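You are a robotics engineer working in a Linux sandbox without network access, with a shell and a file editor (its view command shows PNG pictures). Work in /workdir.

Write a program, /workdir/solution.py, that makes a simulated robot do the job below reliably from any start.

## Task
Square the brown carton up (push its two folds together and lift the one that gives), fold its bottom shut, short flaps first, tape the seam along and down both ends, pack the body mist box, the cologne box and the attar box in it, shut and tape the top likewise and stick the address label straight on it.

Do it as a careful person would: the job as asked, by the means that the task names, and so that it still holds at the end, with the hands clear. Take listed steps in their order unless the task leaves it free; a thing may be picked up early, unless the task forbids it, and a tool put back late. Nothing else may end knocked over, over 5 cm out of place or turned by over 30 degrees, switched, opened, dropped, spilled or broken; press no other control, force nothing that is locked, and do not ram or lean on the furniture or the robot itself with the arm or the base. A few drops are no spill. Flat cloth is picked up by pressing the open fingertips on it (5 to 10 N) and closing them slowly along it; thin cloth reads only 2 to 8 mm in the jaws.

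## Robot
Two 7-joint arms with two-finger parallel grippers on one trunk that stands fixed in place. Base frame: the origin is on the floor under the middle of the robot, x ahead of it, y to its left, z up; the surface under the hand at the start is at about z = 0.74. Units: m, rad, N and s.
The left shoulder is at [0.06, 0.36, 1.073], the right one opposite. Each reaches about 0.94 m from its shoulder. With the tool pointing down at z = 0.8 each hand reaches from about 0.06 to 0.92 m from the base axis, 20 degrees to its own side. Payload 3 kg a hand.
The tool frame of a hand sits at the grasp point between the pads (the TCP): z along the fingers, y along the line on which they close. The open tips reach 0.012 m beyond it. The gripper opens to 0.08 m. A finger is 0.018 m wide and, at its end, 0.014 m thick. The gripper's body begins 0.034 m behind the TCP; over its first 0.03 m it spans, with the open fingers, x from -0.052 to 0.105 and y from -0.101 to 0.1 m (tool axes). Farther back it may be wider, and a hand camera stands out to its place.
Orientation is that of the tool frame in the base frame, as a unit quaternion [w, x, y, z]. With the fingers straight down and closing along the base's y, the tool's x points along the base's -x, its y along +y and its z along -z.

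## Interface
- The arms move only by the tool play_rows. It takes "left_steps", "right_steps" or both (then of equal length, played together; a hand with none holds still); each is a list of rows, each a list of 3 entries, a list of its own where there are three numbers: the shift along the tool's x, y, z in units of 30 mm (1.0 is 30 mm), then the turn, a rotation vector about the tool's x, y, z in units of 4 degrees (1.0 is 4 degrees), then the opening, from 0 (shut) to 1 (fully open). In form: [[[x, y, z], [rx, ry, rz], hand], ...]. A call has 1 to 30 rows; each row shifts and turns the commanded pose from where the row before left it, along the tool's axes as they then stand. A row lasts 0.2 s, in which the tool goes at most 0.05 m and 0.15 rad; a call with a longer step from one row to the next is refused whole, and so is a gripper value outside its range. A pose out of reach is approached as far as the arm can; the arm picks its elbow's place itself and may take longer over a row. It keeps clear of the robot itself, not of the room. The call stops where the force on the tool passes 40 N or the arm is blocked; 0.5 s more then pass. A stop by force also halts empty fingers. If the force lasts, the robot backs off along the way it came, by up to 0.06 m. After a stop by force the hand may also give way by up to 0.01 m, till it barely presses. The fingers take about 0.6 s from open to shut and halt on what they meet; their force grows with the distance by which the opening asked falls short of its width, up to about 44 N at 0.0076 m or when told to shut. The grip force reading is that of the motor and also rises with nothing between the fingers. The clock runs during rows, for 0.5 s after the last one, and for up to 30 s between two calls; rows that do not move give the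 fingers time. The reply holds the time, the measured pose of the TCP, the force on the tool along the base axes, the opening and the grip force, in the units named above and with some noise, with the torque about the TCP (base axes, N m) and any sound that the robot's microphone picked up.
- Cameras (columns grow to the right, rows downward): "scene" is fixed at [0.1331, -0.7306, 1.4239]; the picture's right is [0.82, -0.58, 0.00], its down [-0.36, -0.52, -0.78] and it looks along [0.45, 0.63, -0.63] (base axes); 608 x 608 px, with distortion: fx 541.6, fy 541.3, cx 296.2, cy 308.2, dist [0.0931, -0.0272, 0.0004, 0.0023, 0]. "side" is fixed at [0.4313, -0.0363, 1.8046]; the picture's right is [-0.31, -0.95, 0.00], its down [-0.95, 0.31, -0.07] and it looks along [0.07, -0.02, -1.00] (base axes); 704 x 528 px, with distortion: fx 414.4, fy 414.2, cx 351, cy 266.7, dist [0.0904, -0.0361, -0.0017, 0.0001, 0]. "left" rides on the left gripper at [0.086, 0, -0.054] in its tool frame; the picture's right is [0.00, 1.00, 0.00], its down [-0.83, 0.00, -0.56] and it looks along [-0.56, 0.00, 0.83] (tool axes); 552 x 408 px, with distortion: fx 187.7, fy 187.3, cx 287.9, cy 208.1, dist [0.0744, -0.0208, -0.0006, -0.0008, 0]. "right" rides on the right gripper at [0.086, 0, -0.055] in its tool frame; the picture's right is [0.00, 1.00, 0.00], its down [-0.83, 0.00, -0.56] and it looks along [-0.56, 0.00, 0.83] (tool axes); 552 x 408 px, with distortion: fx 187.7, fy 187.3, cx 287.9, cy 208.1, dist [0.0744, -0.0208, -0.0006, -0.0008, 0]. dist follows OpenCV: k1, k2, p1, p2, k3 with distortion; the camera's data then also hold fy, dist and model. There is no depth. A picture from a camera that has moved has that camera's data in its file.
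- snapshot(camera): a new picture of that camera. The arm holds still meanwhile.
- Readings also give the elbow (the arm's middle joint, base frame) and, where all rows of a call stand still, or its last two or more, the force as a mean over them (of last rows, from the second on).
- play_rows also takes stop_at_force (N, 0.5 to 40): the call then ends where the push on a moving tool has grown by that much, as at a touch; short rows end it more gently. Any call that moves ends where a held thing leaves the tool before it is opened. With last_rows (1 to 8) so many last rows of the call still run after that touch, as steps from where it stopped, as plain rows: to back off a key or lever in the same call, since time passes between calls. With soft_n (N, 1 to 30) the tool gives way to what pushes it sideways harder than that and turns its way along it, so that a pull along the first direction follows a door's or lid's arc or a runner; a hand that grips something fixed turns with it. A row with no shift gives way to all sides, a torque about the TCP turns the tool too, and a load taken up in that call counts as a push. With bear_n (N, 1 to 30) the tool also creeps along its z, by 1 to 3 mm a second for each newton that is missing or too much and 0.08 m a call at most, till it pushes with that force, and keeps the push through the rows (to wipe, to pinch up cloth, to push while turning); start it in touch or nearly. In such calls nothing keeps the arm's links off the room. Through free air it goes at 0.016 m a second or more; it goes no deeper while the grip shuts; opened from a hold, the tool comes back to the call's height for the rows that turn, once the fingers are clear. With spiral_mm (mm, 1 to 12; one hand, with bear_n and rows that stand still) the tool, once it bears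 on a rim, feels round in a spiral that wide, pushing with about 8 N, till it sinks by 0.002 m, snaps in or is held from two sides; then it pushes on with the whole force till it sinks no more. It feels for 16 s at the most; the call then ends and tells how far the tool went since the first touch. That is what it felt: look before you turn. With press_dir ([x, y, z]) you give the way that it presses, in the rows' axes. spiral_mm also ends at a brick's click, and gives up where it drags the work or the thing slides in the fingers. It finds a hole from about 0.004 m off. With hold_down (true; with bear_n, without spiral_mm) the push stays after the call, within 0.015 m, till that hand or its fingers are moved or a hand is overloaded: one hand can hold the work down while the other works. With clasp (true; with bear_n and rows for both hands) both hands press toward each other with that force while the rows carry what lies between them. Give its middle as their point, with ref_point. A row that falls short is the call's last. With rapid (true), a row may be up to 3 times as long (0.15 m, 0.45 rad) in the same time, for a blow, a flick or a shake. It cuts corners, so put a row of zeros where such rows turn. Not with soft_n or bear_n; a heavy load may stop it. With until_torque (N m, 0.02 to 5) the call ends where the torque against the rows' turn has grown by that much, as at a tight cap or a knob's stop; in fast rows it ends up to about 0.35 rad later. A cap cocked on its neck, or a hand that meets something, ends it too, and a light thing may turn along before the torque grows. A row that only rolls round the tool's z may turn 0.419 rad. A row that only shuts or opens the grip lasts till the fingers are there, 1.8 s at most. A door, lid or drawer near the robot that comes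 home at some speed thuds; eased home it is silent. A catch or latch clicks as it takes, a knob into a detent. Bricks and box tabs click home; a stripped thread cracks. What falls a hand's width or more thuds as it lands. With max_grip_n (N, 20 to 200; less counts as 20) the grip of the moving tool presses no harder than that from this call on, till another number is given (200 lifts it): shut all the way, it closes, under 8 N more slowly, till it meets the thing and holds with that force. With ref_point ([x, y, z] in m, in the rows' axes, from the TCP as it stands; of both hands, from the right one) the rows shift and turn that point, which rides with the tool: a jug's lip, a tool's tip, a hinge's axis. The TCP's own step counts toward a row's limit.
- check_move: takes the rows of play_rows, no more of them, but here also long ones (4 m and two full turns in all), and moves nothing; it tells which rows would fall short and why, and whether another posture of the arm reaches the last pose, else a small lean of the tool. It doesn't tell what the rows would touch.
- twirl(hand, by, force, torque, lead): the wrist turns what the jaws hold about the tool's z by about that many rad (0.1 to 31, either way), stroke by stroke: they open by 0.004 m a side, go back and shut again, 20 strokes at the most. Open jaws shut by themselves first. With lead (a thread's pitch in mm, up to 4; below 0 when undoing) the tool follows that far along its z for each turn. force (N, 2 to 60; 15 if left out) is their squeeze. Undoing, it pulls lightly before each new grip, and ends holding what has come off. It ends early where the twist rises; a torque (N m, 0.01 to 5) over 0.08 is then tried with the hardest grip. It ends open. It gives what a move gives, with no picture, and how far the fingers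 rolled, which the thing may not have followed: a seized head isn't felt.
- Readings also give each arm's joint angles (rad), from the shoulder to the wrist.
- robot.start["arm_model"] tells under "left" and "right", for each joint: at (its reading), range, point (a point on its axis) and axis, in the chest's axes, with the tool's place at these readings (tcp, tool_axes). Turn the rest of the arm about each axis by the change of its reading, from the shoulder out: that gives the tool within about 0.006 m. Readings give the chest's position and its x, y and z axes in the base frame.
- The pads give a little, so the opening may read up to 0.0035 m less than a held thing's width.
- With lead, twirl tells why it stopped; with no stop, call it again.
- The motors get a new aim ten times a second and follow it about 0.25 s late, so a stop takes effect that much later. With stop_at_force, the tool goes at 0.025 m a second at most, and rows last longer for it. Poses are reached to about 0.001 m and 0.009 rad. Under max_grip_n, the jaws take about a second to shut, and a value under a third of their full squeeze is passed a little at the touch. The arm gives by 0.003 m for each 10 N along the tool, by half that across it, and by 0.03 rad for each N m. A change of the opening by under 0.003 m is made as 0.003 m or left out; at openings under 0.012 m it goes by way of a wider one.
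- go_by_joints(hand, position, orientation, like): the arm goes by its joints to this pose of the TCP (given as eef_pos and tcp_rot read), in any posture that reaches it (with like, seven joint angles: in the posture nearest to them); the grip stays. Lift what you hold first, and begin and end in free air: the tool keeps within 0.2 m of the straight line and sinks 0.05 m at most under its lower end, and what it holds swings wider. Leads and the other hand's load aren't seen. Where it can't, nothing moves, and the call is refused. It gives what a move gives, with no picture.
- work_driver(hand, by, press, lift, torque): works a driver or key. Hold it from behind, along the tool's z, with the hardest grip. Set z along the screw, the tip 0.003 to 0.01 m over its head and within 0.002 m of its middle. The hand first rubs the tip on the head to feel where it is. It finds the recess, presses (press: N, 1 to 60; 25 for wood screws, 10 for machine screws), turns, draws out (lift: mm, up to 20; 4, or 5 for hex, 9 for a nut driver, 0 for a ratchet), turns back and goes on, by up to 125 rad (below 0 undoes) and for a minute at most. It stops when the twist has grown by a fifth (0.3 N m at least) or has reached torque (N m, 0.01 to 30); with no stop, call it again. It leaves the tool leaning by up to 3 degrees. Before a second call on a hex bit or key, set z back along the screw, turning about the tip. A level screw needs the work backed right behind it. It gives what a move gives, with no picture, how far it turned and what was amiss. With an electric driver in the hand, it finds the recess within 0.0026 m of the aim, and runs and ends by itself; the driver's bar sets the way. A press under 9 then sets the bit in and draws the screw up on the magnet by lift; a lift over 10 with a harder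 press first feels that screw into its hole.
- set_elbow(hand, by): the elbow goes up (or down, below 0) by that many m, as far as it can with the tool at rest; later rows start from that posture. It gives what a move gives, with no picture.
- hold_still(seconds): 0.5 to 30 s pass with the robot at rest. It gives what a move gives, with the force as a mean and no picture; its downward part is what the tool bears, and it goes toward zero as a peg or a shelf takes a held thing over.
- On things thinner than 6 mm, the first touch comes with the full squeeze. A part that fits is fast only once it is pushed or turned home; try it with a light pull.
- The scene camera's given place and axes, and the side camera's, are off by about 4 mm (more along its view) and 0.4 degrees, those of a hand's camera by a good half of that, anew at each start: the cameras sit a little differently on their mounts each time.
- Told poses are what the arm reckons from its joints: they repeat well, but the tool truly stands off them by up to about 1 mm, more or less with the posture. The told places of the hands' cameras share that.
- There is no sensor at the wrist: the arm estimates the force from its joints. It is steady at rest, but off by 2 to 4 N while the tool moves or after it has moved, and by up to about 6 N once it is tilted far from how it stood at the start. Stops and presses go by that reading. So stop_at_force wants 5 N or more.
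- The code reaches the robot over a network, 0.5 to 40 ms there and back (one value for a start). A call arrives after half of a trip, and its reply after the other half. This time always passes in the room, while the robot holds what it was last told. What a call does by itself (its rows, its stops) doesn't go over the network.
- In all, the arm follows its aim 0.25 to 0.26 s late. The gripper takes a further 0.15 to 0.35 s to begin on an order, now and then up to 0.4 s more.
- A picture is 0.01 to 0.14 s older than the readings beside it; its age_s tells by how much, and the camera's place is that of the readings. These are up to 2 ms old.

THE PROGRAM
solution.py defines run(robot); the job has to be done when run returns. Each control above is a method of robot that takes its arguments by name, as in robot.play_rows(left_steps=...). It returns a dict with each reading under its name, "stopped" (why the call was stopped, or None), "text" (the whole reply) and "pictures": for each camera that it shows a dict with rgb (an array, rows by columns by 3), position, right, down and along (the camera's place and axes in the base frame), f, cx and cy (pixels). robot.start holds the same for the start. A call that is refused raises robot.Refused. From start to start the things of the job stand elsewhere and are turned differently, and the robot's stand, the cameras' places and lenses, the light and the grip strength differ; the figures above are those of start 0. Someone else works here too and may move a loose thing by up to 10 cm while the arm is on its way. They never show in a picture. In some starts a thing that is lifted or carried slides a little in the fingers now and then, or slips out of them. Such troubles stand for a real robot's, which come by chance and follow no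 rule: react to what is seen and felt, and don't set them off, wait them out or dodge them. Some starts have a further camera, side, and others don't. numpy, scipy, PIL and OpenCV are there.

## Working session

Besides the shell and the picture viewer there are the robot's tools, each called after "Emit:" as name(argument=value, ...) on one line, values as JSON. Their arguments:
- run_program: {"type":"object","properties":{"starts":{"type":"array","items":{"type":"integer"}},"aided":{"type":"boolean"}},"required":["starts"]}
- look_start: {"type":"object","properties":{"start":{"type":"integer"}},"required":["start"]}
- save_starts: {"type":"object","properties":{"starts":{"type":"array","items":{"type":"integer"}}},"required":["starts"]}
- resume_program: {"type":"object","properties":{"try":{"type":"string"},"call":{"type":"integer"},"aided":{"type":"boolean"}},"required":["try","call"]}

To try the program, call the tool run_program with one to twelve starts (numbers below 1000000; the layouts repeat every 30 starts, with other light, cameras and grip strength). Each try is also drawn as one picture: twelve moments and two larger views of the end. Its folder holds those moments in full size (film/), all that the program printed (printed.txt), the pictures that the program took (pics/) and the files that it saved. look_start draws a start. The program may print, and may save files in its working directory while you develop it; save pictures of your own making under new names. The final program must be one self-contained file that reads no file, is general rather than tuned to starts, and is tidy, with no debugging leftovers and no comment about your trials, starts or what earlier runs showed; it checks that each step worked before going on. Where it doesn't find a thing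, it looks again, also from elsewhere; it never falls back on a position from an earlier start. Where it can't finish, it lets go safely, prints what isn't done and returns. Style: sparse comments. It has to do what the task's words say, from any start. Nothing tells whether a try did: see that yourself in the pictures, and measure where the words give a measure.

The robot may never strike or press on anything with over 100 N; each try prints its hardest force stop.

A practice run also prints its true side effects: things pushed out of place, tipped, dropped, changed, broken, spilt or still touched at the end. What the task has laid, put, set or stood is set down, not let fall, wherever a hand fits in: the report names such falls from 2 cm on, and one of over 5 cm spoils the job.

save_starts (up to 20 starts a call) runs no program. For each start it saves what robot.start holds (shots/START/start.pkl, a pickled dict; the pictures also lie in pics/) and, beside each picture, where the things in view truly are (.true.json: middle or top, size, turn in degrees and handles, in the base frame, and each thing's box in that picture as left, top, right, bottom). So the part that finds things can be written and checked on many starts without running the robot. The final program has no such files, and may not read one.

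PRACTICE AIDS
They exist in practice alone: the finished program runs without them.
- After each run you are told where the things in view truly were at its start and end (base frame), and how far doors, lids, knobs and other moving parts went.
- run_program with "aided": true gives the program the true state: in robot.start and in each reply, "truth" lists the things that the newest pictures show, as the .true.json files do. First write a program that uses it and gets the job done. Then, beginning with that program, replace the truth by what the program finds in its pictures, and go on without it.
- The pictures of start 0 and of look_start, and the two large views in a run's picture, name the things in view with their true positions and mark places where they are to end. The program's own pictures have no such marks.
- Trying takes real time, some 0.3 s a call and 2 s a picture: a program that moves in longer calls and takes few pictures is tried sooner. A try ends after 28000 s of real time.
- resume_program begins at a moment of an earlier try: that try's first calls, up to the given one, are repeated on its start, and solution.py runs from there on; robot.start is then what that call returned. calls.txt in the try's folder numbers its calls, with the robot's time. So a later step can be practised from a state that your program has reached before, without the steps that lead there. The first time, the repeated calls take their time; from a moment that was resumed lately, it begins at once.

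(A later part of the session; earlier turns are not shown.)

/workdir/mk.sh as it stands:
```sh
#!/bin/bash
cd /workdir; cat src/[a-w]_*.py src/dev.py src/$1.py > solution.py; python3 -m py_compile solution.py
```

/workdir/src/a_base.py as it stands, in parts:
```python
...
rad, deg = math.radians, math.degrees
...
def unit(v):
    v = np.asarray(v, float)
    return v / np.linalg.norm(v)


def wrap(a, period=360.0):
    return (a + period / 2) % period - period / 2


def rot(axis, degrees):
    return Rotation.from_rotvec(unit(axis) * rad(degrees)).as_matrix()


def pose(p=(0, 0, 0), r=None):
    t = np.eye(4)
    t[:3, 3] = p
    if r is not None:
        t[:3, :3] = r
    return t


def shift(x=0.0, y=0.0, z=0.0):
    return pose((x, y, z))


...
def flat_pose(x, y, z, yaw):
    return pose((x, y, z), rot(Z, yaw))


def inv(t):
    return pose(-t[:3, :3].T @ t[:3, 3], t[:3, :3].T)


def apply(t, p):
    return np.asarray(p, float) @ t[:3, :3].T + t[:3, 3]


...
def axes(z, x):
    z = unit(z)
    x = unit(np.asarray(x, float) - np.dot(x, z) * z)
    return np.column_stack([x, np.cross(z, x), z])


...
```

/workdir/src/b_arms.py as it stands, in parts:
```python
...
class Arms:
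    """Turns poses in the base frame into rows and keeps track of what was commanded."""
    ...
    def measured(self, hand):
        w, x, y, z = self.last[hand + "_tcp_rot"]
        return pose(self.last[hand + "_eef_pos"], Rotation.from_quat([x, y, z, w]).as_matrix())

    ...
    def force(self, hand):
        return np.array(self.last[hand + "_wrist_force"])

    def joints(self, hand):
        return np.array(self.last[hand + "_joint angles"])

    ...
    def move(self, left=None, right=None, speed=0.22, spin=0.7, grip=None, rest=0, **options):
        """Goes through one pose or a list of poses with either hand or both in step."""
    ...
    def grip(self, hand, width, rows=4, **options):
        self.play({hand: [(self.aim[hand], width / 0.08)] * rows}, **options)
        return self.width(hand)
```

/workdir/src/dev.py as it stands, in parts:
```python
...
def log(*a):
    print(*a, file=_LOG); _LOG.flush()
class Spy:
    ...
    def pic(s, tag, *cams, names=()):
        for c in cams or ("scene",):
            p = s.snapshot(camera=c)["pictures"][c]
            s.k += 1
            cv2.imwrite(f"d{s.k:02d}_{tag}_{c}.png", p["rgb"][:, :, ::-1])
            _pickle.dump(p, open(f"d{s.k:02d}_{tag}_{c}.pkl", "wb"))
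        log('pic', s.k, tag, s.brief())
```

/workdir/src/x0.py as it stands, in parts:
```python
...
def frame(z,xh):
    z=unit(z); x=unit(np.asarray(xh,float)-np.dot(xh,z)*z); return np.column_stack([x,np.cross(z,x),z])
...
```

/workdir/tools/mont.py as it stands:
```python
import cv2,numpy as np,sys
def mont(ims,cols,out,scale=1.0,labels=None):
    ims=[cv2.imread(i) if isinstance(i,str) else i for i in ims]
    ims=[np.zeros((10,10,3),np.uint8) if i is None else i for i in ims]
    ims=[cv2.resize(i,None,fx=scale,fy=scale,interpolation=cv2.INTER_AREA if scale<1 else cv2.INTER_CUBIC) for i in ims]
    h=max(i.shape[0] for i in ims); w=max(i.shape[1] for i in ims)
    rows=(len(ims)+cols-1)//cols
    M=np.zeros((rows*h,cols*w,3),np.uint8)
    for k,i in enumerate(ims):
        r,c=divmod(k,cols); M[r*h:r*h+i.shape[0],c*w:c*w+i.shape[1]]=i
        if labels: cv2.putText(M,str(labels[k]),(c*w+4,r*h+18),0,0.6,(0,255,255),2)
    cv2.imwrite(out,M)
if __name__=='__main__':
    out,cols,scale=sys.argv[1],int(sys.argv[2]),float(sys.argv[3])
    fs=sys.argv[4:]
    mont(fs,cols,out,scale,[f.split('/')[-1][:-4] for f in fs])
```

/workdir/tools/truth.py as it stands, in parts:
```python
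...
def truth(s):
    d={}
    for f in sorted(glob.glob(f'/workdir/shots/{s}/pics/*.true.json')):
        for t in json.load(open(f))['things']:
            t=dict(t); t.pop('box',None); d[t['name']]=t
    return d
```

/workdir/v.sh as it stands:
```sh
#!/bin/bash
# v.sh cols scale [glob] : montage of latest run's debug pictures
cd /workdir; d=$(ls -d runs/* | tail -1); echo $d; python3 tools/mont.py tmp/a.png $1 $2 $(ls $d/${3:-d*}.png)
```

View /workdir/tmp/a.png

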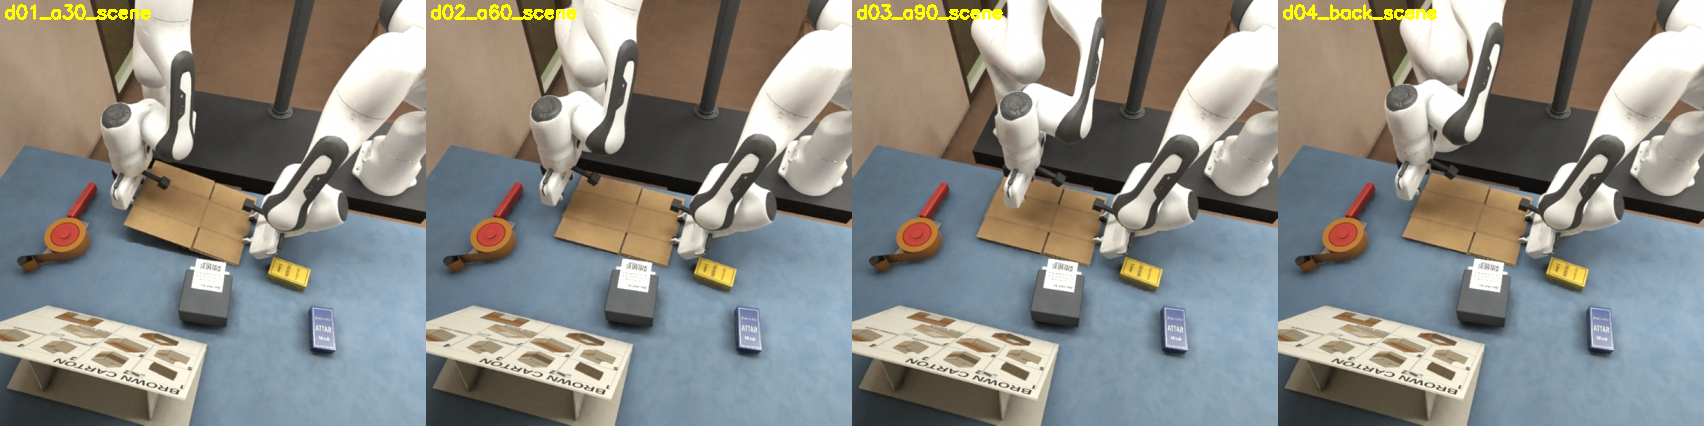

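```bash
cd /workdir; cat > src/x1.py <<'E'
def down(yaw): return rot(Z,yaw)@axes(-Z,-X)
def run(robot):
    robot=Spy(robot); a=Arms(robot)
    for n,(x,y) in zip(('attar box','cologne box','body mist box'),((0.76,0.30),(0.76,0.20),(0.76,0.10))):
        t=robot.truth[n]; P=pose((*t['centre'][:2],0.762),down(wrap(t['yaw']+110,180)-20))
        a.move([shift(z=0.12)@P,P],grip={L:0.08}); a.grip(L,0.04,max_grip_n=20)
        Q=pose((x,y,0.763),down(0))
        a.move([shift(z=0.12)@P,shift(z=0.12)@Q,Q]); a.grip(L,0.07); a.move(shift(z=0.12)@Q)
    a.move(pose((0.45,0.2,0.86),down(-90)),grip={L:0.08})
    for ax,t,z0 in [(Y,t,0.76) for t in (0,5,10,15,20,30,40,50,-10,-20)]+[(Y,60,0.77),(Y,70,0.79),(X,5,0.765),(X,10,0.77),(X,20,0.775),(X,30,0.782),(X,40,0.79),(X,50,0.805),(X,60,0.82)]:
        Rr=down(-90)@rot(ax,t if ax is Y else -t)
        a.move([shift(z=0.02)@a.aim[L],pose((0.45,0.2,z0+0.02),Rr),pose((0.45,0.2,z0),Rr)],speed=0.1,rest=2); f0=a.force(L)
        a.move(pose((0.45,0.2,z0-0.03),Rr),speed=0.005,stop_at_force=6)
        m=a.measured(L); log('RES',ax,t,'h=%.4f'%(m[2,3]-0.74),'dir',-m[2,:3],'dF',a.force(L)-f0, a.last['left_wrist_torque'])
    a.move(shift(z=0.15)@a.aim[L])
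E
./mk.sh x1
```

```text
(no output)
```

Emit:
run_program(starts=[12], aided=true)

```text
start 12: the program ran to its end; ended at 136 s after 55 calls; force stops 0; side effects: none; picture: runs/006_start12/film.png
truly, at the start (base frame, m): brown carton middle [0.358, -0.123, 0.742], turned -92.0 degrees; body mist box middle [0.31, 0.092, 0.758], turned -124.0 degrees; brown carton inside top [0.313, -0.121, 0.813], turned -92.0 degrees; cologne box middle [0.472, 0.125, 0.758], turned -6.0 degrees; attar box middle [0.6, 0.212, 0.758], turned 97.0 degrees; address label middle [0.556, -0.081, 0.815], turned -84.0 degrees; carton leaflet middle [0.803, -0.255, 0.873], turned -89.0 degrees; brown carton back top flap middle [0.438, -0.266, 0.751], turned to 0.0 degrees (shut 90.0, open 0.0); red tape gun middle [0.492, -0.5, 0.769], turned -6.0 degrees; label feeder middle [0.599, -0.076, 0.777], turned -84.0 degrees; brown carton back wall middle [0.352, -0.262, 0.751], turned to 178.0 degrees (shut 90.0, open 0.0); brown carton front top flap middle [0.444, -0.126, 0.742], turned to 0.0 degrees (shut 90.0, open 0.0); brown carton left top flap middle [0.441, -0.096, 0.748], turned to 0.0 degrees (shut 90.0, open 0.0); brown carton left wall middle [0.359, -0.092, 0.748], turned to 2.0 degrees (shut 90.0, open 0.0); brown carton back bottom flap middle [0.266, -0.259, 0.751], turned to 0.0 degrees (shut 90.0, open 0.0)
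truly, at the end (base frame, m): brown carton middle [0.358, -0.123, 0.742], turned -92.0 degrees; body mist box middle [0.76, 0.1, 0.758], turned -90.0 degrees; brown carton inside top [0.313, -0.121, 0.813], turned -92.0 degrees; cologne box middle [0.76, 0.199, 0.758], turned 90.0 degrees; attar box middle [0.76, 0.3, 0.758], turned 90.0 degrees; address label middle [0.556, -0.081, 0.815], turned -84.0 degrees; carton leaflet middle [0.803, -0.255, 0.873], turned -89.0 degrees; brown carton back top flap middle [0.438, -0.266, 0.751], turned to 0.0 degrees (shut 90.0, open 0.0); red tape gun middle [0.492, -0.5, 0.769], turned -6.0 degrees; label feeder middle [0.599, -0.076, 0.777], turned -84.0 degrees; brown carton back wall middle [0.352, -0.262, 0.751], turned to 178.0 degrees (shut 90.0, open 0.0); brown carton front top flap middle [0.444, -0.126, 0.742], turned to 0.0 degrees (shut 90.0, open 0.0); brown carton left top flap middle [0.441, -0.096, 0.748], turned to 0.0 degrees (shut 90.0, open 0.0); brown carton left wall middle [0.359, -0.092, 0.748], turned to 2.0 degrees (shut 90.0, open 0.0); brown carton back bottom flap middle [0.266, -0.259, 0.751], turned to 0.0 degrees (shut 90.0, open 0.0)
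truly, parts that move: brown carton back top flap turns from 90 (shut) to 0 (open) degrees: 0 at the start, 0 to 0 on the way, 0 at the end; brown carton back wall turns from 90 (shut) to 0 (open) degrees: 178 at the start, 178 to 178 on the way, 178 at the end; brown carton front top flap turns from 90 (shut) to 0 (open) degrees: 0 at the start, 0 to 0 on the way, 0 at the end; brown carton left top flap turns from 90 (shut) to 0 (open) degrees: 0 at the start, 0 to 0 on the way, 0 at the end; brown carton left wall turns from 90 (shut) to 0 (open) degrees: 2 at the start, 2 to 2 on the way, 2 at the end; brown carton back bottom flap turns from 90 (shut) to 0 (open) degrees: 0 at the start, 0 to 0 on the way, 0 at the end; brown carton left bottom flap turns from 90 (shut) to 0 (open) degrees: 0 at the start, 0 to 0 on the way, 0 at the end; brown carton front bottom flap turns from 90 (shut) to 0 (open) degrees: 0 at the start, 0 to 0 on the way, 0 at the end
```

```bash
cd /workdir; d=$(ls -d runs/* | tail -1); head -5 $d/log.txt; sed -n 15,19p $d/log.txt; grep RES $d/log.txt
```

```text
#1 t=2.2 L[0.6,0.2123,0.7622] F[-0.9,-2.1,0.5] w0.0799 
#2 t=5.3 L[0.6003,0.2123,0.7623] F[-0.6,-2.2,0.8] w0.0511 
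#3 t=8.8 L[0.7602,0.3007,0.7627] F[-0.5,-0.3,-2.2] w0.0509 | attar =[0.76,0.3,0.759]y90t0
#4 t=10.7 L[0.7602,0.3007,0.7627] F[-1.0,-0.2,-1.2] w0.0701 | attar =[0.76,0.3,0.758]y90t0
#5 t=12.0 L[0.7599,0.2999,0.8835] F[-0.2,-0.7,0.5] w0.0701 
#15 t=40.3 L[0.7599,0.1002,0.8834] F[-1.0,-1.7,0.5] w0.0701 
#16 t=43.5 L[0.4495,0.1999,0.8598] F[-0.8,-1.1,0.4] w0.0799 
#17 t=45.8 L[0.4501,0.1998,0.7597] F[0.4,-0.5,-0.4] w0.0799 
#18 t=48.6 L[0.45,0.1995,0.7521] F[-1.5,0.8,0.6] w0.0799 stopped in row 11 (left hand): the force on the tool changed by as much as was asked; the commanded pose now l 
RES [0. 1. 0.] 0 h=0.0121 dir [-0. -0.  1.] dF [-1.9  1.3  1. ] [-0.2, -0.29, -0.07]
RES [0. 1. 0.] 0 h=0.0121 dir [-0. -0.  1.] dF [-1.9  1.3  1. ] [-0.2, -0.29, -0.07]
RES [0. 1. 0.] 5 h=0.0131 dir [-0.0862 -0.0014  0.9963] dF [0.  0.1 1. ] [-0.01, -0.1, -0.05]
RES [0. 1. 0.] 10 h=0.0137 dir [-0.1719 -0.0001  0.9851] dF [ 1.8 -0.2  0.9] [0.03, -0.19, -0.07]
RES [0. 1. 0.] 15 h=0.0141 dir [-0.2635 -0.      0.9647] dF [ 1.7  1.2 -0.1] [-0.02, -0.02, -0.07]
RES [0. 1. 0.] 20 h=0.0145 dir [-0.3373  0.0002  0.9414] dF [-1.2 -0.1  0.6] [0.19, -0.03, -0.22]
RES [0. 1. 0.] 30 h=0.0150 dir [-0.5     0.0035  0.866 ] dF [-0.3 -0.8  1.6] [0.07, -0.12, -0.07]
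RES [0. 1. 0.] 40 h=0.0150 dir [-0.6455 -0.      0.7638] dF [0.6 0.  0.9] [0.13, -0.04, 0.0]
RES [0. 1. 0.] 50 h=0.0146 dir [-0.7674 -0.0019  0.6412] dF [1.4 0.6 0.2] [0.16, 0.15, -0.02]
RES [0. 1. 0.] -10 h=0.0135 dir [0.1747 0.0001 0.9846] dF [0.3 1.9 1. ] [-0.24, -0.05, -0.17]
RES [0. 1. 0.] -20 h=0.0146 dir [0.3412 0.0039 0.94  ] dF [-1.1  0.9 -0.8] [-0.33, -0.18, -0.04]
RES [0. 1. 0.] 60 h=0.0219 dir [-0.8621 -0.006   0.5068] dF [-0.1  0.5  0.3] [0.3, 0.06, -0.14]
RES [0. 1. 0.] 70 h=0.0336 dir [-0.9408  0.0013  0.3389] dF [-0.3  0.8 -0.8] [0.44, -0.02, 0.01]
RES [1. 0. 0.] 5 h=0.0169 dir [-0.0029 -0.082   0.9966] dF [-1.2  1.1  0.3] [-0.1, -0.15, -0.03]
RES [1. 0. 0.] 10 h=0.0216 dir [ 0.0001 -0.1747  0.9846] dF [ 2.  -0.1  2.4] [-0.11, -0.07, -0.06]
RES [1. 0. 0.] 20 h=0.0304 dir [ 0.0038 -0.3453  0.9385] dF [0.1 1.  1.1] [-0.26, -0.17, -0.08]
RES [1. 0. 0.] 30 h=0.0394 dir [-0.0028 -0.4988  0.8667] dF [-0.1 -0.9 -0.2] [-0.1, 0.02, 0.01]
RES [1. 0. 0.] 40 h=0.0611 dir [-0.0276 -0.5587  0.8289] dF [1.5 0.5 0.8] [-0.15, -0.01, 0.11]
RES [1. 0. 0.] 50 h=0.1077 dir [-0.0338 -0.6511  0.7582] dF [ 1.4 -0.9  0.8] [-0.11, 0.09, -0.05]
RES [1. 0. 0.] 60 h=0.1459 dir [-0.061  -0.7497  0.6589] dF [ 0.2 -1.1 -0.2] [-0.01, 0.13, -0.06]
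```

```bash
cd /workdir; cat > src/x1.py <<'E'
def run(robot):
    robot=Spy(robot); a=Arms(robot)
    c=robot.truth['brown carton']; C=flat_pose(0.358,-0.123,0.74,-92.3)
    def lp(x,z,tl=8): return C@pose((x,0,z),axes([math.sin(rad(tl)),0,-math.cos(rad(tl))],X))@shift(-0.009,0,-0.012)
    def rp(x,z,tl=20): return C@pose((x,0,z),axes([-math.sin(rad(tl)),0,-math.cos(rad(tl))],-X))@shift(-0.009,0,-0.012)
    a.move(lp(-0.11,0.15),rp(0.25,0.15),grip={L:0.06,R:0.06}); log(a.joints(L),a.joints(R))
    a.move(lp(-0.11,0.02),rp(0.25,0.02),speed=0.1)
    a.move(lp(-0.11,0.0035),rp(0.25,0.0085),speed=0.02,rest=2)
    for x in (0.24,0.237,0.234,0.231):
        a.move(lp(-0.1,0.0035),rp(x,0.0085),speed=0.02,rest=2)
    robot.pic('sq',L,R)
    for t in (3,4,6,8,12,16,20,25,30):
        a.move(None,rp(0.1+0.132*math.cos(rad(t)),0.004+0.132*math.sin(rad(t))),speed=0.02,rest=2)
    robot.pic('a','scene',R)
E
./mk.sh x1
```

```text
(no output)
```

Emit:
resume_program(try="006_start12", call=15, aided=true)

```text
start 12: the program ran to its end; ended at 66 s after 20 calls; force stops 0; side effects: wk carton right is still touched; wk carton back is still touched; wk carton left is still touched; picture: runs/007_start12/film.png
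truly, at the start (base frame, m): brown carton middle [0.358, -0.123, 0.742], turned -92.0 degrees; body mist box middle [0.31, 0.092, 0.758], turned -124.0 degrees; brown carton inside top [0.313, -0.121, 0.813], turned -92.0 degrees; cologne box middle [0.472, 0.125, 0.758], turned -6.0 degrees; attar box middle [0.6, 0.212, 0.758], turned 97.0 degrees; address label middle [0.556, -0.081, 0.815], turned -84.0 degrees; carton leaflet middle [0.803, -0.255, 0.873], turned -89.0 degrees; brown carton back top flap middle [0.438, -0.266, 0.751], turned to 0.0 degrees (shut 90.0, open 0.0); red tape gun middle [0.492, -0.5, 0.769], turned -6.0 degrees; label feeder middle [0.599, -0.076, 0.777], turned -84.0 degrees; brown carton back wall middle [0.352, -0.262, 0.751], turned to 178.0 degrees (shut 90.0, open 0.0); brown carton front top flap middle [0.444, -0.126, 0.742], turned to 0.0 degrees (shut 90.0, open 0.0); brown carton left top flap middle [0.441, -0.096, 0.748], turned to 0.0 degrees (shut 90.0, open 0.0); brown carton left wall middle [0.359, -0.092, 0.748], turned to 2.0 degrees (shut 90.0, open 0.0); brown carton back bottom flap middle [0.266, -0.259, 0.751], turned to 0.0 degrees (shut 90.0, open 0.0)
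truly, at the end (base frame, m): brown carton middle [0.357, -0.12, 0.742], turned -92.0 degrees; body mist box middle [0.76, 0.1, 0.758], turned -90.0 degrees; brown carton inside top [0.313, -0.118, 0.814], turned -92.0 degrees; cologne box middle [0.76, 0.199, 0.758], turned 90.0 degrees; attar box middle [0.76, 0.3, 0.758], turned 90.0 degrees; address label middle [0.556, -0.081, 0.815], turned -84.0 degrees; brown carton left wall middle [0.359, -0.08, 0.779], turned to 29.0 degrees (shut 90.0, open 0.0); brown carton left top flap middle [0.441, -0.084, 0.779], turned to 0.0 degrees (shut 90.0, open 0.0); brown carton back wall middle [0.353, -0.242, 0.813], turned to 151.1 degrees (shut 90.0, open 0.0); brown carton left bottom flap middle [0.277, -0.077, 0.779], turned to 0.0 degrees (shut 90.0, open 0.0); brown carton right top flap middle [0.433, -0.285, 0.776], turned to -0.0 degrees (shut 90.0, open 0.0); brown carton front top flap middle [0.444, -0.123, 0.742], turned to 0.0 degrees (shut 90.0, open 0.0); brown carton back top flap middle [0.439, -0.246, 0.813], turned to 0.0 degrees (shut 90.0, open 0.0); brown carton back bottom flap middle [0.266, -0.239, 0.813], turned to 0.0 degrees (shut 90.0, open 0.0); brown carton front bottom flap middle [0.271, -0.117, 0.742], turned to 0.0 degrees (shut 90.0, open 0.0); red tape gun middle [0.492, -0.5, 0.769], turned -6.0 degrees
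truly, parts that move: brown carton back top flap turns from 90 (shut) to 0 (open) degrees: 0 at the start, 0 to 0 on the way, 0 at the end; brown carton back wall turns from 90 (shut) to 0 (open) degrees: 178 at the start, 151.1 to 178 on the way, 151.1 at the end; brown carton front top flap turns from 90 (shut) to 0 (open) degrees: 0 at the start, 0 to 0 on the way, 0 at the end; brown carton left top flap turns from 90 (shut) to 0 (open) degrees: 0 at the start, 0 to 0 on the way, 0 at the end; brown carton left wall turns from 90 (shut) to 0 (open) degrees: 2 at the start, 2 to 29 on the way, 29 at the end; brown carton back bottom flap turns from 90 (shut) to 0 (open) degrees: 0 at the start, 0 to 0 on the way, 0 at the end; brown carton left bottom flap turns from 90 (shut) to 0 (open) degrees: 0 at the start, 0 to 0 on the way, 0 at the end; brown carton front bottom flap turns from 90 (shut) to 0 (open) degrees: 0 at the start, 0 to 0 on the way, 0 at the end
```

```bash
cd /workdir; ./v.sh 4 0.7; cat $(ls -d runs/* | tail -1)/log.txt
```

```text
runs/007_start12
#1 t=44.7 L[0.363,-0.004,0.9016] F[0.0,0.2,-0.4] w0.06 R[0.3477,-0.385,0.898] F[-0.8,0.0,-0.1] w0.06 
[ 2.389  0.712 -1.492  2.461  1.166  0.881  1.593] [-0.101 -0.41  -0.122  3.007  0.494  0.668  0.993]
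#2 t=46.6 L[0.3633,-0.0047,0.7706] F[-0.9,-1.6,-0.3] w0.06 R[0.3474,-0.3854,0.7673] F[-0.2,-0.8,0.7] w0.06 
#3 t=48.5 L[0.3633,-0.0047,0.7539] F[-1.8,-0.2,0.2] w0.06 R[0.3473,-0.386,0.7565] F[-0.5,0.3,0.2] w0.06 
#4 t=50.1 L[0.3632,-0.0137,0.7543] F[0.0,4.0,-0.9] w0.06 R[0.3476,-0.3763,0.7566] F[-1.0,-3.5,-1.0] w0.06 | carton=[0.357,-0.124,0.742]y-92t0
#5 t=51.2 L[0.3637,-0.0125,0.754] F[-0.3,6.3,-0.7] w0.06 R[0.348,-0.3749,0.7563] F[-1.1,-6.3,0.7] w0.06 | carton=[0.358,-0.123,0.742]y-92t0
#6 t=52.3 L[0.364,-0.0108,0.7538] F[-0.3,10.3,-0.5] w0.06 R[0.3477,-0.3729,0.7569] F[-2.2,-10.1,0.0] w0.06 | carton=[0.358,-0.121,0.742]y-92t0
#7 t=53.4 L[0.3644,-0.0095,0.7535] F[-0.3,13.4,-0.5] w0.06 R[0.3479,-0.3714,0.7568] F[-2.1,-13.9,0.7] w0.06 | carton=[0.358,-0.119,0.742]y-92t0
pic 2 sq 
#10 t=54.6 R[0.3479,-0.3717,0.7591] F[-1.4,-12.0,1.6] w0.06 | rw=3
#11 t=55.7 R[0.3486,-0.3714,0.7616] F[-0.2,-11.8,0.2] w0.06 | rw=4
#12 t=57.0 R[0.3486,-0.3712,0.7666] F[-0.7,-11.1,0.6] w0.06 | rw=6
#13 t=58.4 R[0.3483,-0.3706,0.7706] F[-0.2,-12.2,-0.9] w0.06 | rw=8
#14 t=59.9 R[0.3486,-0.369,0.7799] F[-1.7,-11.3,-1.1] w0.06 | rw=12
#15 t=61.4 R[0.3486,-0.3667,0.7891] F[-1.0,-12.6,1.6] w0.06 | rw=15
#16 t=63.0 R[0.3486,-0.3637,0.798] F[0.3,-14.0,1.8] w0.06 | rw=19
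#17 t=64.5 R[0.3494,-0.3596,0.8091] F[0.3,-13.7,2.1] w0.06 | rw=24
#18 t=66.0 R[0.3494,-0.3544,0.8195] F[-1.3,-13.8,4.4] w0.06 | rw=29
pic 4 a | carton=[0.357,-0.12,0.742]y-92t0
```

```bash
cd /workdir; cat > src/x1.py <<'E'
def down(yaw): return rot(Z,yaw)@axes(-Z,-X)
def run(robot):
    robot=Spy(robot); a=Arms(robot)
    c=robot.truth['brown carton']; C=flat_pose(0.358,-0.123,0.74,-92.3)
    def lp(x,z,tl=8): return C@pose((x,0,z),axes([math.sin(rad(tl)),0,-math.cos(rad(tl))],X))@shift(-0.009,0,-0.012)
    def rp(x,z,tl=20): return C@pose((x,0,z),axes([-math.sin(rad(tl)),0,-math.cos(rad(tl))],-X))@shift(-0.009,0,-0.012)
    def arc(t): return rp(0.1+0.136*math.cos(rad(t)),0.003+0.132*math.sin(rad(t)),20+max(0,t-30)*0.5)
    a.move(None,[arc(t) for t in (30,25,20,15,10)],speed=0.03,rest=2)
    a.last=robot.hold_still(seconds=3)
    a.move(lp(-0.105,0.016,52),[arc(t) for t in (20,30,40)],speed=0.03,rest=2)
    a.move(None,[arc(t) for t in (50,60)],speed=0.03,rest=2); robot.pic('60')
    a.move(None,[arc(t) for t in (50,40,30,20)],speed=0.05,rest=2)
    a.last=robot.hold_still(seconds=10)
    a.move(None,[arc(t) for t in (30,40,50,60,70,75)],speed=0.05,rest=2)
    a.move(None,[arc(t) for t in (80,85,90)],speed=0.05,rest=2); robot.pic('90')
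    a.move(None,[arc(t) for t in (80,70,60,50,40)],speed=0.05,rest=2)
    a.last=robot.hold_still(seconds=10)
    a.move([shift(y=0.1,z=0.05)@a.aim[L],pose((0.53,0.22,0.90),down(-90))],grip={L:0.08}); robot.pic('free')
    for yaw,t,ro,z0 in [(-90,70,0,0.05),(-90,70,10,0.06),(-90,70,-10,0.06),(-90,70,25,0.08),(-90,70,-25,0.08),(-90,70,50,0.1),(-90,70,90,0.11),(-90,45,90,0.07),(-90,70,120,0.11),(-90,70,140,0.11),(-90,70,160,0.11),(-90,70,180,0.11),(-90,50,180,0.08),(-90,30,180,0.04)]:
        Rr=down(yaw)@rot(Y,t)@rot(Z,-ro)
        a.move([shift(z=0.04)@a.aim[L],pose((0.53,0.22,0.78+z0),Rr),pose((0.53,0.22,0.74+z0),Rr)],speed=0.1,rest=2); f0=a.force(L)
        a.move(pose((0.53,0.22,0.74+z0-0.05),Rr),speed=0.007,stop_at_force=6)
        m=a.measured(L); log('RES',t,ro,'h=%.4f'%(m[2,3]-0.74),'dir',-m[2,:3],a.joints(L).round(1))
    a.move(shift(z=0.15)@a.aim[L])
E
./mk.sh x1
```

```text
(no output)
```

Emit:
resume_program(try="007_start12", call=33, aided=true)

```text
start 12: the program crashed; ended at 66 s after 0 calls; force stops 0; side effects: wk carton right is still touched; wk carton back is still touched; wk carton left is still touched; picture: runs/008_start12/film.png
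truly, at the start (base frame, m): brown carton middle [0.358, -0.123, 0.742], turned -92.0 degrees; body mist box middle [0.31, 0.092, 0.758], turned -124.0 degrees; brown carton inside top [0.313, -0.121, 0.813], turned -92.0 degrees; cologne box middle [0.472, 0.125, 0.758], turned -6.0 degrees; attar box middle [0.6, 0.212, 0.758], turned 97.0 degrees; address label middle [0.556, -0.081, 0.815], turned -84.0 degrees; carton leaflet middle [0.803, -0.255, 0.873], turned -89.0 degrees; brown carton back top flap middle [0.438, -0.266, 0.751], turned to 0.0 degrees (shut 90.0, open 0.0); red tape gun middle [0.492, -0.5, 0.769], turned -6.0 degrees; label feeder middle [0.599, -0.076, 0.777], turned -84.0 degrees; brown carton back wall middle [0.352, -0.262, 0.751], turned to 178.0 degrees (shut 90.0, open 0.0); brown carton front top flap middle [0.444, -0.126, 0.742], turned to 0.0 degrees (shut 90.0, open 0.0); brown carton left top flap middle [0.441, -0.096, 0.748], turned to 0.0 degrees (shut 90.0, open 0.0); brown carton left wall middle [0.359, -0.092, 0.748], turned to 2.0 degrees (shut 90.0, open 0.0); brown carton back bottom flap middle [0.266, -0.259, 0.751], turned to 0.0 degrees (shut 90.0, open 0.0)
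truly, at the end (base frame, m): brown carton middle [0.357, -0.12, 0.742], turned -92.0 degrees; body mist box middle [0.76, 0.1, 0.758], turned -90.0 degrees; brown carton inside top [0.313, -0.118, 0.814], turned -92.0 degrees; cologne box middle [0.76, 0.199, 0.758], turned 90.0 degrees; attar box middle [0.76, 0.3, 0.758], turned 90.0 degrees; address label middle [0.556, -0.081, 0.815], turned -84.0 degrees; brown carton left wall middle [0.359, -0.08, 0.779], turned to 29.0 degrees (shut 90.0, open 0.0); brown carton left top flap middle [0.441, -0.084, 0.779], turned to 0.0 degrees (shut 90.0, open 0.0); brown carton back wall middle [0.353, -0.242, 0.813], turned to 151.1 degrees (shut 90.0, open 0.0); brown carton left bottom flap middle [0.277, -0.077, 0.779], turned to 0.0 degrees (shut 90.0, open 0.0); brown carton right top flap middle [0.433, -0.285, 0.776], turned to -0.0 degrees (shut 90.0, open 0.0); brown carton front top flap middle [0.444, -0.123, 0.742], turned to 0.0 degrees (shut 90.0, open 0.0); brown carton back top flap middle [0.439, -0.246, 0.813], turned to 0.0 degrees (shut 90.0, open 0.0); brown carton back bottom flap middle [0.266, -0.239, 0.813], turned to 0.0 degrees (shut 90.0, open 0.0); brown carton front bottom flap middle [0.271, -0.117, 0.742], turned to 0.0 degrees (shut 90.0, open 0.0); red tape gun middle [0.492, -0.5, 0.769], turned -6.0 degrees
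truly, parts that move: brown carton back top flap turns from 90 (shut) to 0 (open) degrees: 0 at the start, 0 to 0 on the way, 0 at the end; brown carton back wall turns from 90 (shut) to 0 (open) degrees: 178 at the start, 151.1 to 178 on the way, 151.1 at the end; brown carton front top flap turns from 90 (shut) to 0 (open) degrees: 0 at the start, 0 to 0 on the way, 0 at the end; brown carton left top flap turns from 90 (shut) to 0 (open) degrees: 0 at the start, 0 to 0 on the way, 0 at the end; brown carton left wall turns from 90 (shut) to 0 (open) degrees: 2 at the start, 2 to 29 on the way, 29 at the end; brown carton back bottom flap turns from 90 (shut) to 0 (open) degrees: 0 at the start, 0 to 0 on the way, 0 at the end; brown carton left bottom flap turns from 90 (shut) to 0 (open) degrees: 0 at the start, 0 to 0 on the way, 0 at the end; brown carton front bottom flap turns from 90 (shut) to 0 (open) degrees: 0 at the start, 0 to 0 on the way, 0 at the end
Traceback (most recent call last):
  File "solution.py", line 217, in run
    c=robot.truth['brown carton']; C=flat_pose(0.358,-0.123,0.74,-92.3)
      ~~~~~~~~~~~^^^^^^^^^^^^^^^^
KeyError: 'brown carton'
```

```bash
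cd /workdir; tail -3 runs/007*/calls.txt; ./v.sh 4 0.8; d=$(ls -d runs/* | tail -1); head -15 $d/log.txt; grep RES $d/log.txt
```

```text
33 66.0 s play_rows
34 66.0 s snapshot
35 66.0 s snapshot
runs/008_start12ls: cannot access 'runs/008_start12/d*.png': No such file or directory
Traceback (most recent call last):
  File "/workdir/tools/mont.py", line 16, in <module>
    mont(fs,cols,out,scale,[f.split('/')[-1][:-4] for f in fs])
    ~~~~^^^^^^^^^^^^^^^^^^^^^^^^^^^^^^^^^^^^^^^^^^^^^^^^^^^^^^^
  File "/workdir/tools/mont.py", line 6, in mont
    h=max(i.shape[0] for i in ims); w=max(i.shape[1] for i in ims)
ValueError: max() iterable argument is empty
```

```bash
cd /workdir; sed -i "s/c=robot.truth\['brown carton'\]; C=/robot.snapshot(camera='scene'); C=/" src/x1.py; ./mk.sh x1
```

```text
(no output)
```

Emit:
resume_program(try="007_start12", call=33, aided=true)

```text
start 12: the program ran to its end; ended at 243 s after 55 calls; force stops 0; side effects: none; picture: runs/009_start12/film.png
truly, at the start (base frame, m): brown carton middle [0.358, -0.123, 0.742], turned -92.0 degrees; body mist box middle [0.31, 0.092, 0.758], turned -124.0 degrees; brown carton inside top [0.313, -0.121, 0.813], turned -92.0 degrees; cologne box middle [0.472, 0.125, 0.758], turned -6.0 degrees; attar box middle [0.6, 0.212, 0.758], turned 97.0 degrees; address label middle [0.556, -0.081, 0.815], turned -84.0 degrees; carton leaflet middle [0.803, -0.255, 0.873], turned -89.0 degrees; brown carton back top flap middle [0.438, -0.266, 0.751], turned to 0.0 degrees (shut 90.0, open 0.0); red tape gun middle [0.492, -0.5, 0.769], turned -6.0 degrees; label feeder middle [0.599, -0.076, 0.777], turned -84.0 degrees; brown carton back wall middle [0.352, -0.262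, 0.751], turned to 178.0 degrees (shut 90.0, open 0.0); brown carton front top flap middle [0.444, -0.126, 0.742], turned to 0.0 degrees (shut 90.0, open 0.0); brown carton left top flap middle [0.441, -0.096, 0.748], turned to 0.0 degrees (shut 90.0, open 0.0); brown carton left wall middle [0.359, -0.092, 0.748], turned to 2.0 degrees (shut 90.0, open 0.0); brown carton back bottom flap middle [0.266, -0.259, 0.751], turned to 0.0 degrees (shut 90.0, open 0.0)
truly, at the end (base frame, m): brown carton middle [0.353, -0.11, 0.742], turned -92.0 degrees; body mist box middle [0.76, 0.1, 0.758], turned -90.0 degrees; brown carton inside top [0.308, -0.108, 0.813], turned -92.0 degrees; cologne box middle [0.76, 0.199, 0.758], turned 90.0 degrees; attar box middle [0.76, 0.3, 0.758], turned 90.0 degrees; address label middle [0.556, -0.081, 0.815], turned -84.0 degrees; brown carton right top flap middle [0.428, -0.27, 0.785], turned to 0.0 degrees (shut 90.0, open 0.0); brown carton back wall middle [0.348, -0.221, 0.831], turned to 142.3 degrees (shut 90.0, open 0.0); brown carton right bottom flap middle [0.264, -0.263, 0.785], turned to -0.0 degrees (shut 90.0, open 0.0); brown carton back top flap middle [0.434, -0.224, 0.831], turned to 0.0 degrees (shut 90.0, open 0.0); brown carton back bottom flap middle [0.262, -0.217, 0.831], turned to 0.0 degrees (shut 90.0, open 0.0); red tape gun middle [0.492, -0.5, 0.769], turned -6.0 degrees; brown carton front top flap middle [0.439, -0.114, 0.742], turned to 0.0 degrees (shut 90.0, open 0.0); brown carton front bottom flap middle [0.266, -0.107, 0.742], turned to 0.0 degrees (shut 90.0, open 0.0); brown carton left wall middle [0.355, -0.064, 0.788], turned to 37.7 degrees (shut 90.0, open 0.0); brown carton left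 top flap middle [0.437, -0.068, 0.788], turned to 0.0 degrees (shut 90.0, open 0.0)
truly, parts that move: brown carton back top flap turns from 90 (shut) to 0 (open) degrees: 0 at the start, 0 to 0 on the way, 0 at the end; brown carton back wall turns from 90 (shut) to 0 (open) degrees: 178 at the start, 88 to 178 on the way, 142.3 at the end; brown carton front top flap turns from 90 (shut) to 0 (open) degrees: 0 at the start, 0 to 0 on the way, 0 at the end; brown carton left top flap turns from 90 (shut) to 0 (open) degrees: 0 at the start, 0 to 0 on the way, 0 at the end; brown carton left wall turns from 90 (shut) to 0 (open) degrees: 2 at the start, 2 to 92 on the way, 37.7 at the end; brown carton back bottom flap turns from 90 (shut) to 0 (open) degrees: 0 at the start, 0 to 0 on the way, 0 at the end; brown carton left bottom flap turns from 90 (shut) to 0 (open) degrees: 0 at the start, 0 to 0 on the way, 0 at the end; brown carton right top flap turns from 90 (shut) to 0 (open) degrees: -0 at the start, -0 to -0 on the way, 0 at the end
```

```bash
cd /workdir; ./v.sh 4 0.8; d=$(ls -d runs/* | tail -1); head -15 $d/log.txt; grep RES $d/log.txt
```

```text
runs/009_start12
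#2 t=68.8 R[0.3473,-0.3693,0.7731] F[-0.3,-14.1,2.1] w0.06 | carton=[0.357,-0.119,0.742]y-92t0 rw=9
#3 t=72.3 L[0.3642,-0.0091,0.7533] F[-0.9,14.3,1.2] w0.06 R[0.3473,-0.3692,0.7731] F[-0.3,-14.1,2.1] w0.06 
#4 t=76.0 L[0.3626,-0.0024,0.7564] F[-1.6,11.5,-1.6] w0.06 R[0.3499,-0.3403,0.8354] F[-1.0,-12.8,6.1] w0.06 | carton=[0.356,-0.116,0.748]y-92t3 rw=41
#5 t=78.5 R[0.3519,-0.3064,0.8658] F[-0.7,-14.4,14.6] w0.06 | carton=[0.356,-0.116,0.748]y-92t4 rw=60
pic 1 60 
#7 t=81.9 R[0.3475,-0.3614,0.7952] F[-1.0,-9.4,2.0] w0.06 | carton=[0.356,-0.117,0.748]y-92t4 rw=22
#8 t=92.4 L[0.3627,-0.0028,0.7569] F[-1.1,10.2,0.0] w0.06 R[0.3475,-0.3617,0.7952] F[-1.1,-10.3,2.3] w0.06 
#9 t=96.7 R[0.3538,-0.2739,0.8806] F[-0.4,-11.7,27.9] w0.06 | rw=76
#10 t=98.8 R[0.3554,-0.2391,0.8856] F[-2.4,-10.7,35.4] w0.06 | carton=[0.356,-0.117,0.749]y-92t4 rw=92
pic 2 90 
#12 t=102.8 R[0.3483,-0.3369,0.8329] F[0.3,0.1,-0.9] w0.06 | carton=[0.354,-0.122,0.748]y-92t4 rw=46
#13 t=113.3 L[0.3614,-0.0079,0.7569] F[-2.4,1.7,-1.0] w0.06 R[0.3483,-0.3368,0.8329] F[0.2,-0.1,-0.9] w0.06 
#14 t=119.0 L[0.5282,0.2168,0.8992] F[-0.8,-1.3,0.1] w0.0799 | carton=[0.355,-0.116,0.742]y-92t0 rw=40
pic 3 free | carton=[0.354,-0.116,0.742]y-92t0
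#16 t=122.6 L[0.5283,0.2159,0.7889] F[-0.4,-0.4,-0.1] w0.0799 | carton=[0.354,-0.114,0.742]y-92t0 rw=39
RES 70 0 h=0.0330 dir [-0.9366 -0.0009  0.3503] [ 1.7  1.5 -1.1  1.9  0.3  1.2 -1.1]
RES 70 10 h=0.0350 dir [-0.9247 -0.1599  0.3456] [ 1.7  1.5 -1.1  1.9  0.3  1.2 -1. ]
RES 70 -10 h=0.0353 dir [-0.9272  0.1579  0.3396] [ 1.6  1.4 -1.   1.9  0.2  1.2 -1.2]
RES 70 25 h=0.0378 dir [-0.8521 -0.3969  0.3413] [ 1.6  1.4 -1.1  1.9  0.2  1.2 -0.7]
RES 70 -25 h=0.0381 dir [-0.8522  0.3956  0.3424] [ 1.5  1.3 -1.   1.9  0.   1.2 -1.4]
RES 70 50 h=0.0641 dir [-0.6105 -0.7129  0.345 ] [ 1.7  1.4 -1.1  2.   0.3  1.2 -0.3]
RES 70 90 h=0.0798 dir [ 0.0051 -0.94    0.3412] [ 1.7  1.4 -1.2  2.   0.3  1.2  0.4]
RES 45 90 h=0.0471 dir [-0.     -0.7075  0.7068] [ 1.6  1.2 -1.1  2.1  0.5  0.9  0.2]
RES 70 120 h=0.0726 dir [ 0.4694 -0.8139  0.3424] [ 1.7  1.5 -1.2  2.   0.3  1.2  0.9]
RES 70 140 h=0.0613 dir [ 0.7167 -0.6043  0.3481] [ 1.7  1.5 -1.1  2.   0.3  1.2  1.2]
RES 70 160 h=0.0760 dir [ 0.881  -0.3242  0.3445] [ 1.7  1.5 -1.2  2.   0.3  1.2  1.5]
RES 70 180 h=0.0795 dir [0.9419 0.0035 0.336 ] [ 1.8  1.6 -1.2  2.   0.4  1.3  1.8]
RES 50 180 h=0.0405 dir [0.7601 0.0018 0.6498] [ 1.7  1.4 -1.2  2.1  0.6  1.   1.7]
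RES 30 180 h=0.0151 dir [0.5062 0.001  0.8624] [ 1.6  1.2 -1.1  2.2  0.8  0.8  1.5]
```

View /workdir/tmp/a.png

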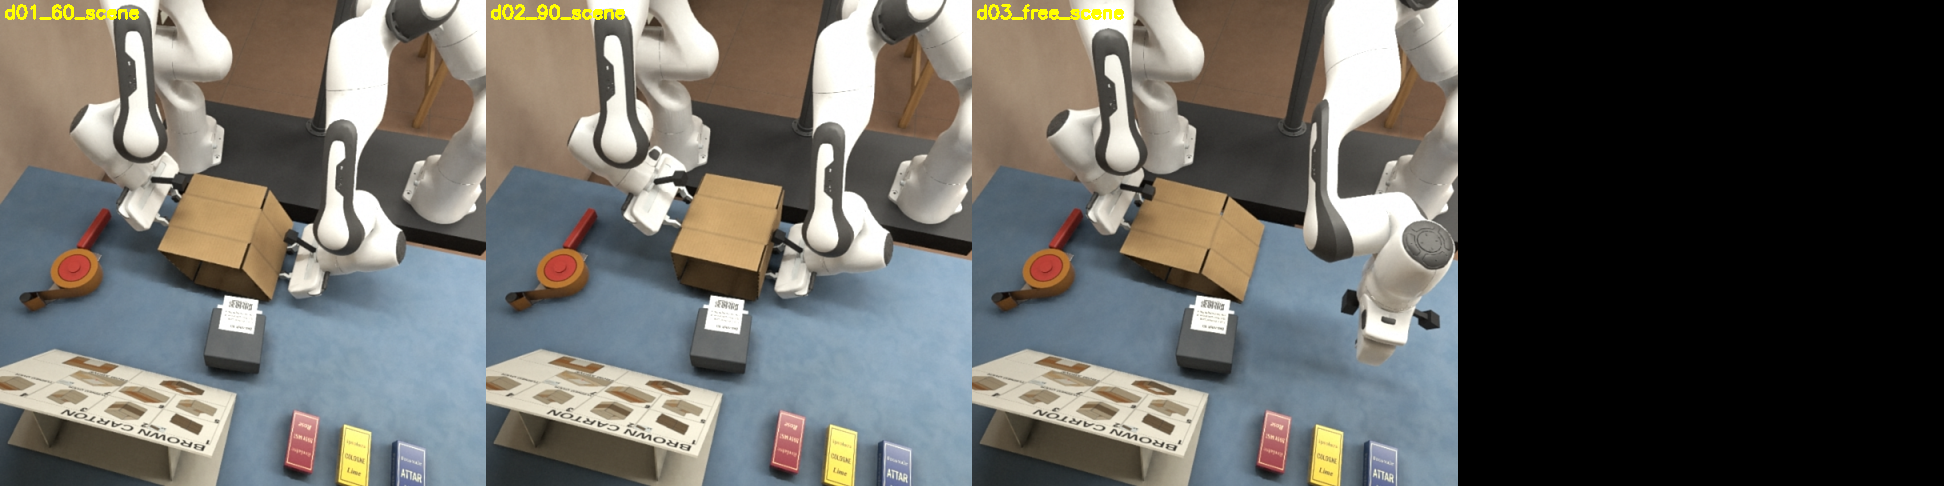

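```bash
cd /workdir
cat > src/c_cam.py <<'E'


# ---------------------------------------------------------------- cameras

CAMERA_IN_TOOL = pose((0.086, 0, -0.054), axes((-0.562, 0, 0.827), Y))


class Picture:
    def __init__(self, data):
        self.rgb = np.asarray(data["rgb"])
        self.at = np.asarray(data["position"], float)
        self.axes = np.column_stack([data["right"], data["down"], data["along"]]).astype(float)
        self.k = np.array([[data["f"], 0, data["cx"]], [0, data.get("fy", data["f"]), data["cy"]], [0, 0, 1.0]])
        self.dist = np.asarray(data.get("dist", np.zeros(5)), float)

    def project(self, points):
        """Pixels of points, and whether they lie in the picture."""
        q = (np.asarray(points, float) - self.at) @ self.axes
        depth = np.maximum(q[..., 2], 1e-4)
        x, y = q[..., 0] / depth, q[..., 1] / depth
        r2 = np.minimum(x * x + y * y, 9.0)
        k1, k2, p1, p2, k3 = self.dist
        gain = 1 + r2 * (k1 + r2 * (k2 + r2 * k3))
        u = self.k[0, 0] * (x * gain + 2 * p1 * x * y + p2 * (r2 + 2 * x * x)) + self.k[0, 2]
        v = self.k[1, 1] * (y * gain + p1 * (r2 + 2 * y * y) + 2 * p2 * x * y) + self.k[1, 2]
        rising = 1 + r2 * (3 * k1 + r2 * (5 * k2 + r2 * 7 * k3)) > 0.2
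        rows, cols = self.rgb.shape[:2]
        inside = (q[..., 2] > 0.01) & rising & (r2 < 9) & (u >= 0) & (u <= cols - 1) & (v >= 0) & (v <= rows - 1)
        return np.stack([u, v], -1), inside

    def rays(self, pixels):
        criteria = (cv2.TERM_CRITERIA_COUNT, 30, 0)
        n = cv2.undistortPointsIter(np.asarray(pixels, float).reshape(-1, 1, 2), self.k, self.dist, None, None, criteria)
        return np.column_stack([n[:, 0], np.ones(len(n))]) @ self.axes.T

    def on_plane(self, pixels, frame):
        """Where the pixels' rays meet the x-y plane of a frame, in that frame."""
        start, way = apply(inv(frame), self.at), self.rays(pixels) @ frame[:3, :3]
        return (start - way * (start[2] / way[:, 2:]))[:, :2]

    def sample(self, points, image=None):
        image = self.rgb if image is None else image
        pixels, inside = self.project(points)
        grid = np.where(inside[..., None], pixels, -9).astype(np.float32)
        values = cv2.remap(image, grid.reshape(-1, grid.shape[-2], 2), None, cv2.INTER_LINEAR)
        return values.reshape(inside.shape + image.shape[2:]), inside

    def plan(self, frame, xs, ys, image=None):
        """The picture as seen on the x-y plane of a frame: columns along xs, rows along ys."""
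        gx, gy = np.meshgrid(xs, ys)
        return self.sample(apply(frame, np.stack([gx, gy, 0 * gx], -1)), image)


def viewing(eye, target, fingers):
    """The tool pose whose camera looks from eye at target, with the fingers on the given side."""
    along = unit(np.subtract(target, eye))
    return pose(eye, axes(along, np.cross(fingers, along))) @ inv(CAMERA_IN_TOOL)


def down(yaw):
    return rot(Z, yaw) @ axes(-Z, -X)
E
cat > src/x1.py <<'E'
def run(robot):
    robot=Spy(robot); a=Arms(robot)
    G=flat_pose(0.492,-0.5,0.74,-6)
    a.move(pose((0.5,0.2,1.0),down(0)),G@viewing((0.0,0,0.26),(0,0,0),X),rest=2); robot.pic('top',R)
    a.move(None,G@viewing((-0.08,0,0.2),(-0.08,0,0),X),rest=2); robot.pic('hand',R)
    a.move(None,[G@viewing((0.13,-0.03,0.2),(0.13,-0.03,0),X),G@viewing((0.13,-0.03,0.115),(0.13,-0.03,0),X)],rest=2,speed=0.1); robot.pic('head',R)
    a.move(None,G@viewing((0.13,0.0,0.115),(0.13,0,0),X),rest=2,speed=0.1); robot.pic('head',R)
    a.move(None,[G@viewing((0.13,0.05,0.17),(0.13,0.05,0),X),G@viewing((0.13,0.03,0.075),(0.14,-0.03,0.05),X)],rest=2,speed=0.1); robot.pic('head',R)
    a.move(None,shift(z=0.15)@a.aim[R])
E
sed -i '/0.13,0.05,0.17/d' src/x1.py; sed -i 's/^    a.move(None,shift(z=0.15)/    a.move(None,G@viewing((0.13,0.06,0.11),(0.13,0.06,0),X),rest=2,speed=0.1); robot.pic("head",R)\n&/' src/x1.py; ./mk.sh x1
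cat > tools/lib.py <<'E'
import glob,pickle,sys
sys.path.insert(0,'/workdir/tools')
from mont import mont
exec(''.join(open(f).read() for f in sorted(glob.glob('/workdir/src/[a-w]_*.py'))))
np.set_printoptions(precision=4,suppress=True,linewidth=200)
def lastrun(): return sorted(glob.glob('/workdir/runs/*'))[-1]
def dpic(k,run=None):
    run=lastrun() if run is None else glob.glob(f'/workdir/runs/{run:03d}_*')[0]
    return Picture(pickle.load(open(glob.glob(f'{run}/d{k:02d}_*.pkl')[0],'rb')))
def gridplan(p,F,x0,x1,y0,y1,res,step):
    xs=np.arange(x0,x1,res); ys=np.arange(y1,y0,-res)
    im=np.ascontiguousarray(p.plan(F,xs,ys)[0][:,:,::-1]); im=(255*(im/255.)**0.65).astype(np.uint8)
    for x in np.arange(np.ceil(x0/step)*step,x1,step):
        for y in np.arange(np.ceil(y0/step)*step,y1,step):
            cv2.circle(im,(int(round((x-x0)/res)),int(round((y1-y)/res))),1,(0,255,0),-1)
            cv2.putText(im,f'{y*1000:.0f}',(0,int((y1-y)/res)+4),0,0.4,(255,255,255),1)
        cv2.putText(im,f'{x*1000:.0f}',(int((x-x0)/res)-10,im.shape[0]-3),0,0.4,(255,255,255),1)
    return im
E
```

```text
(no output)
```

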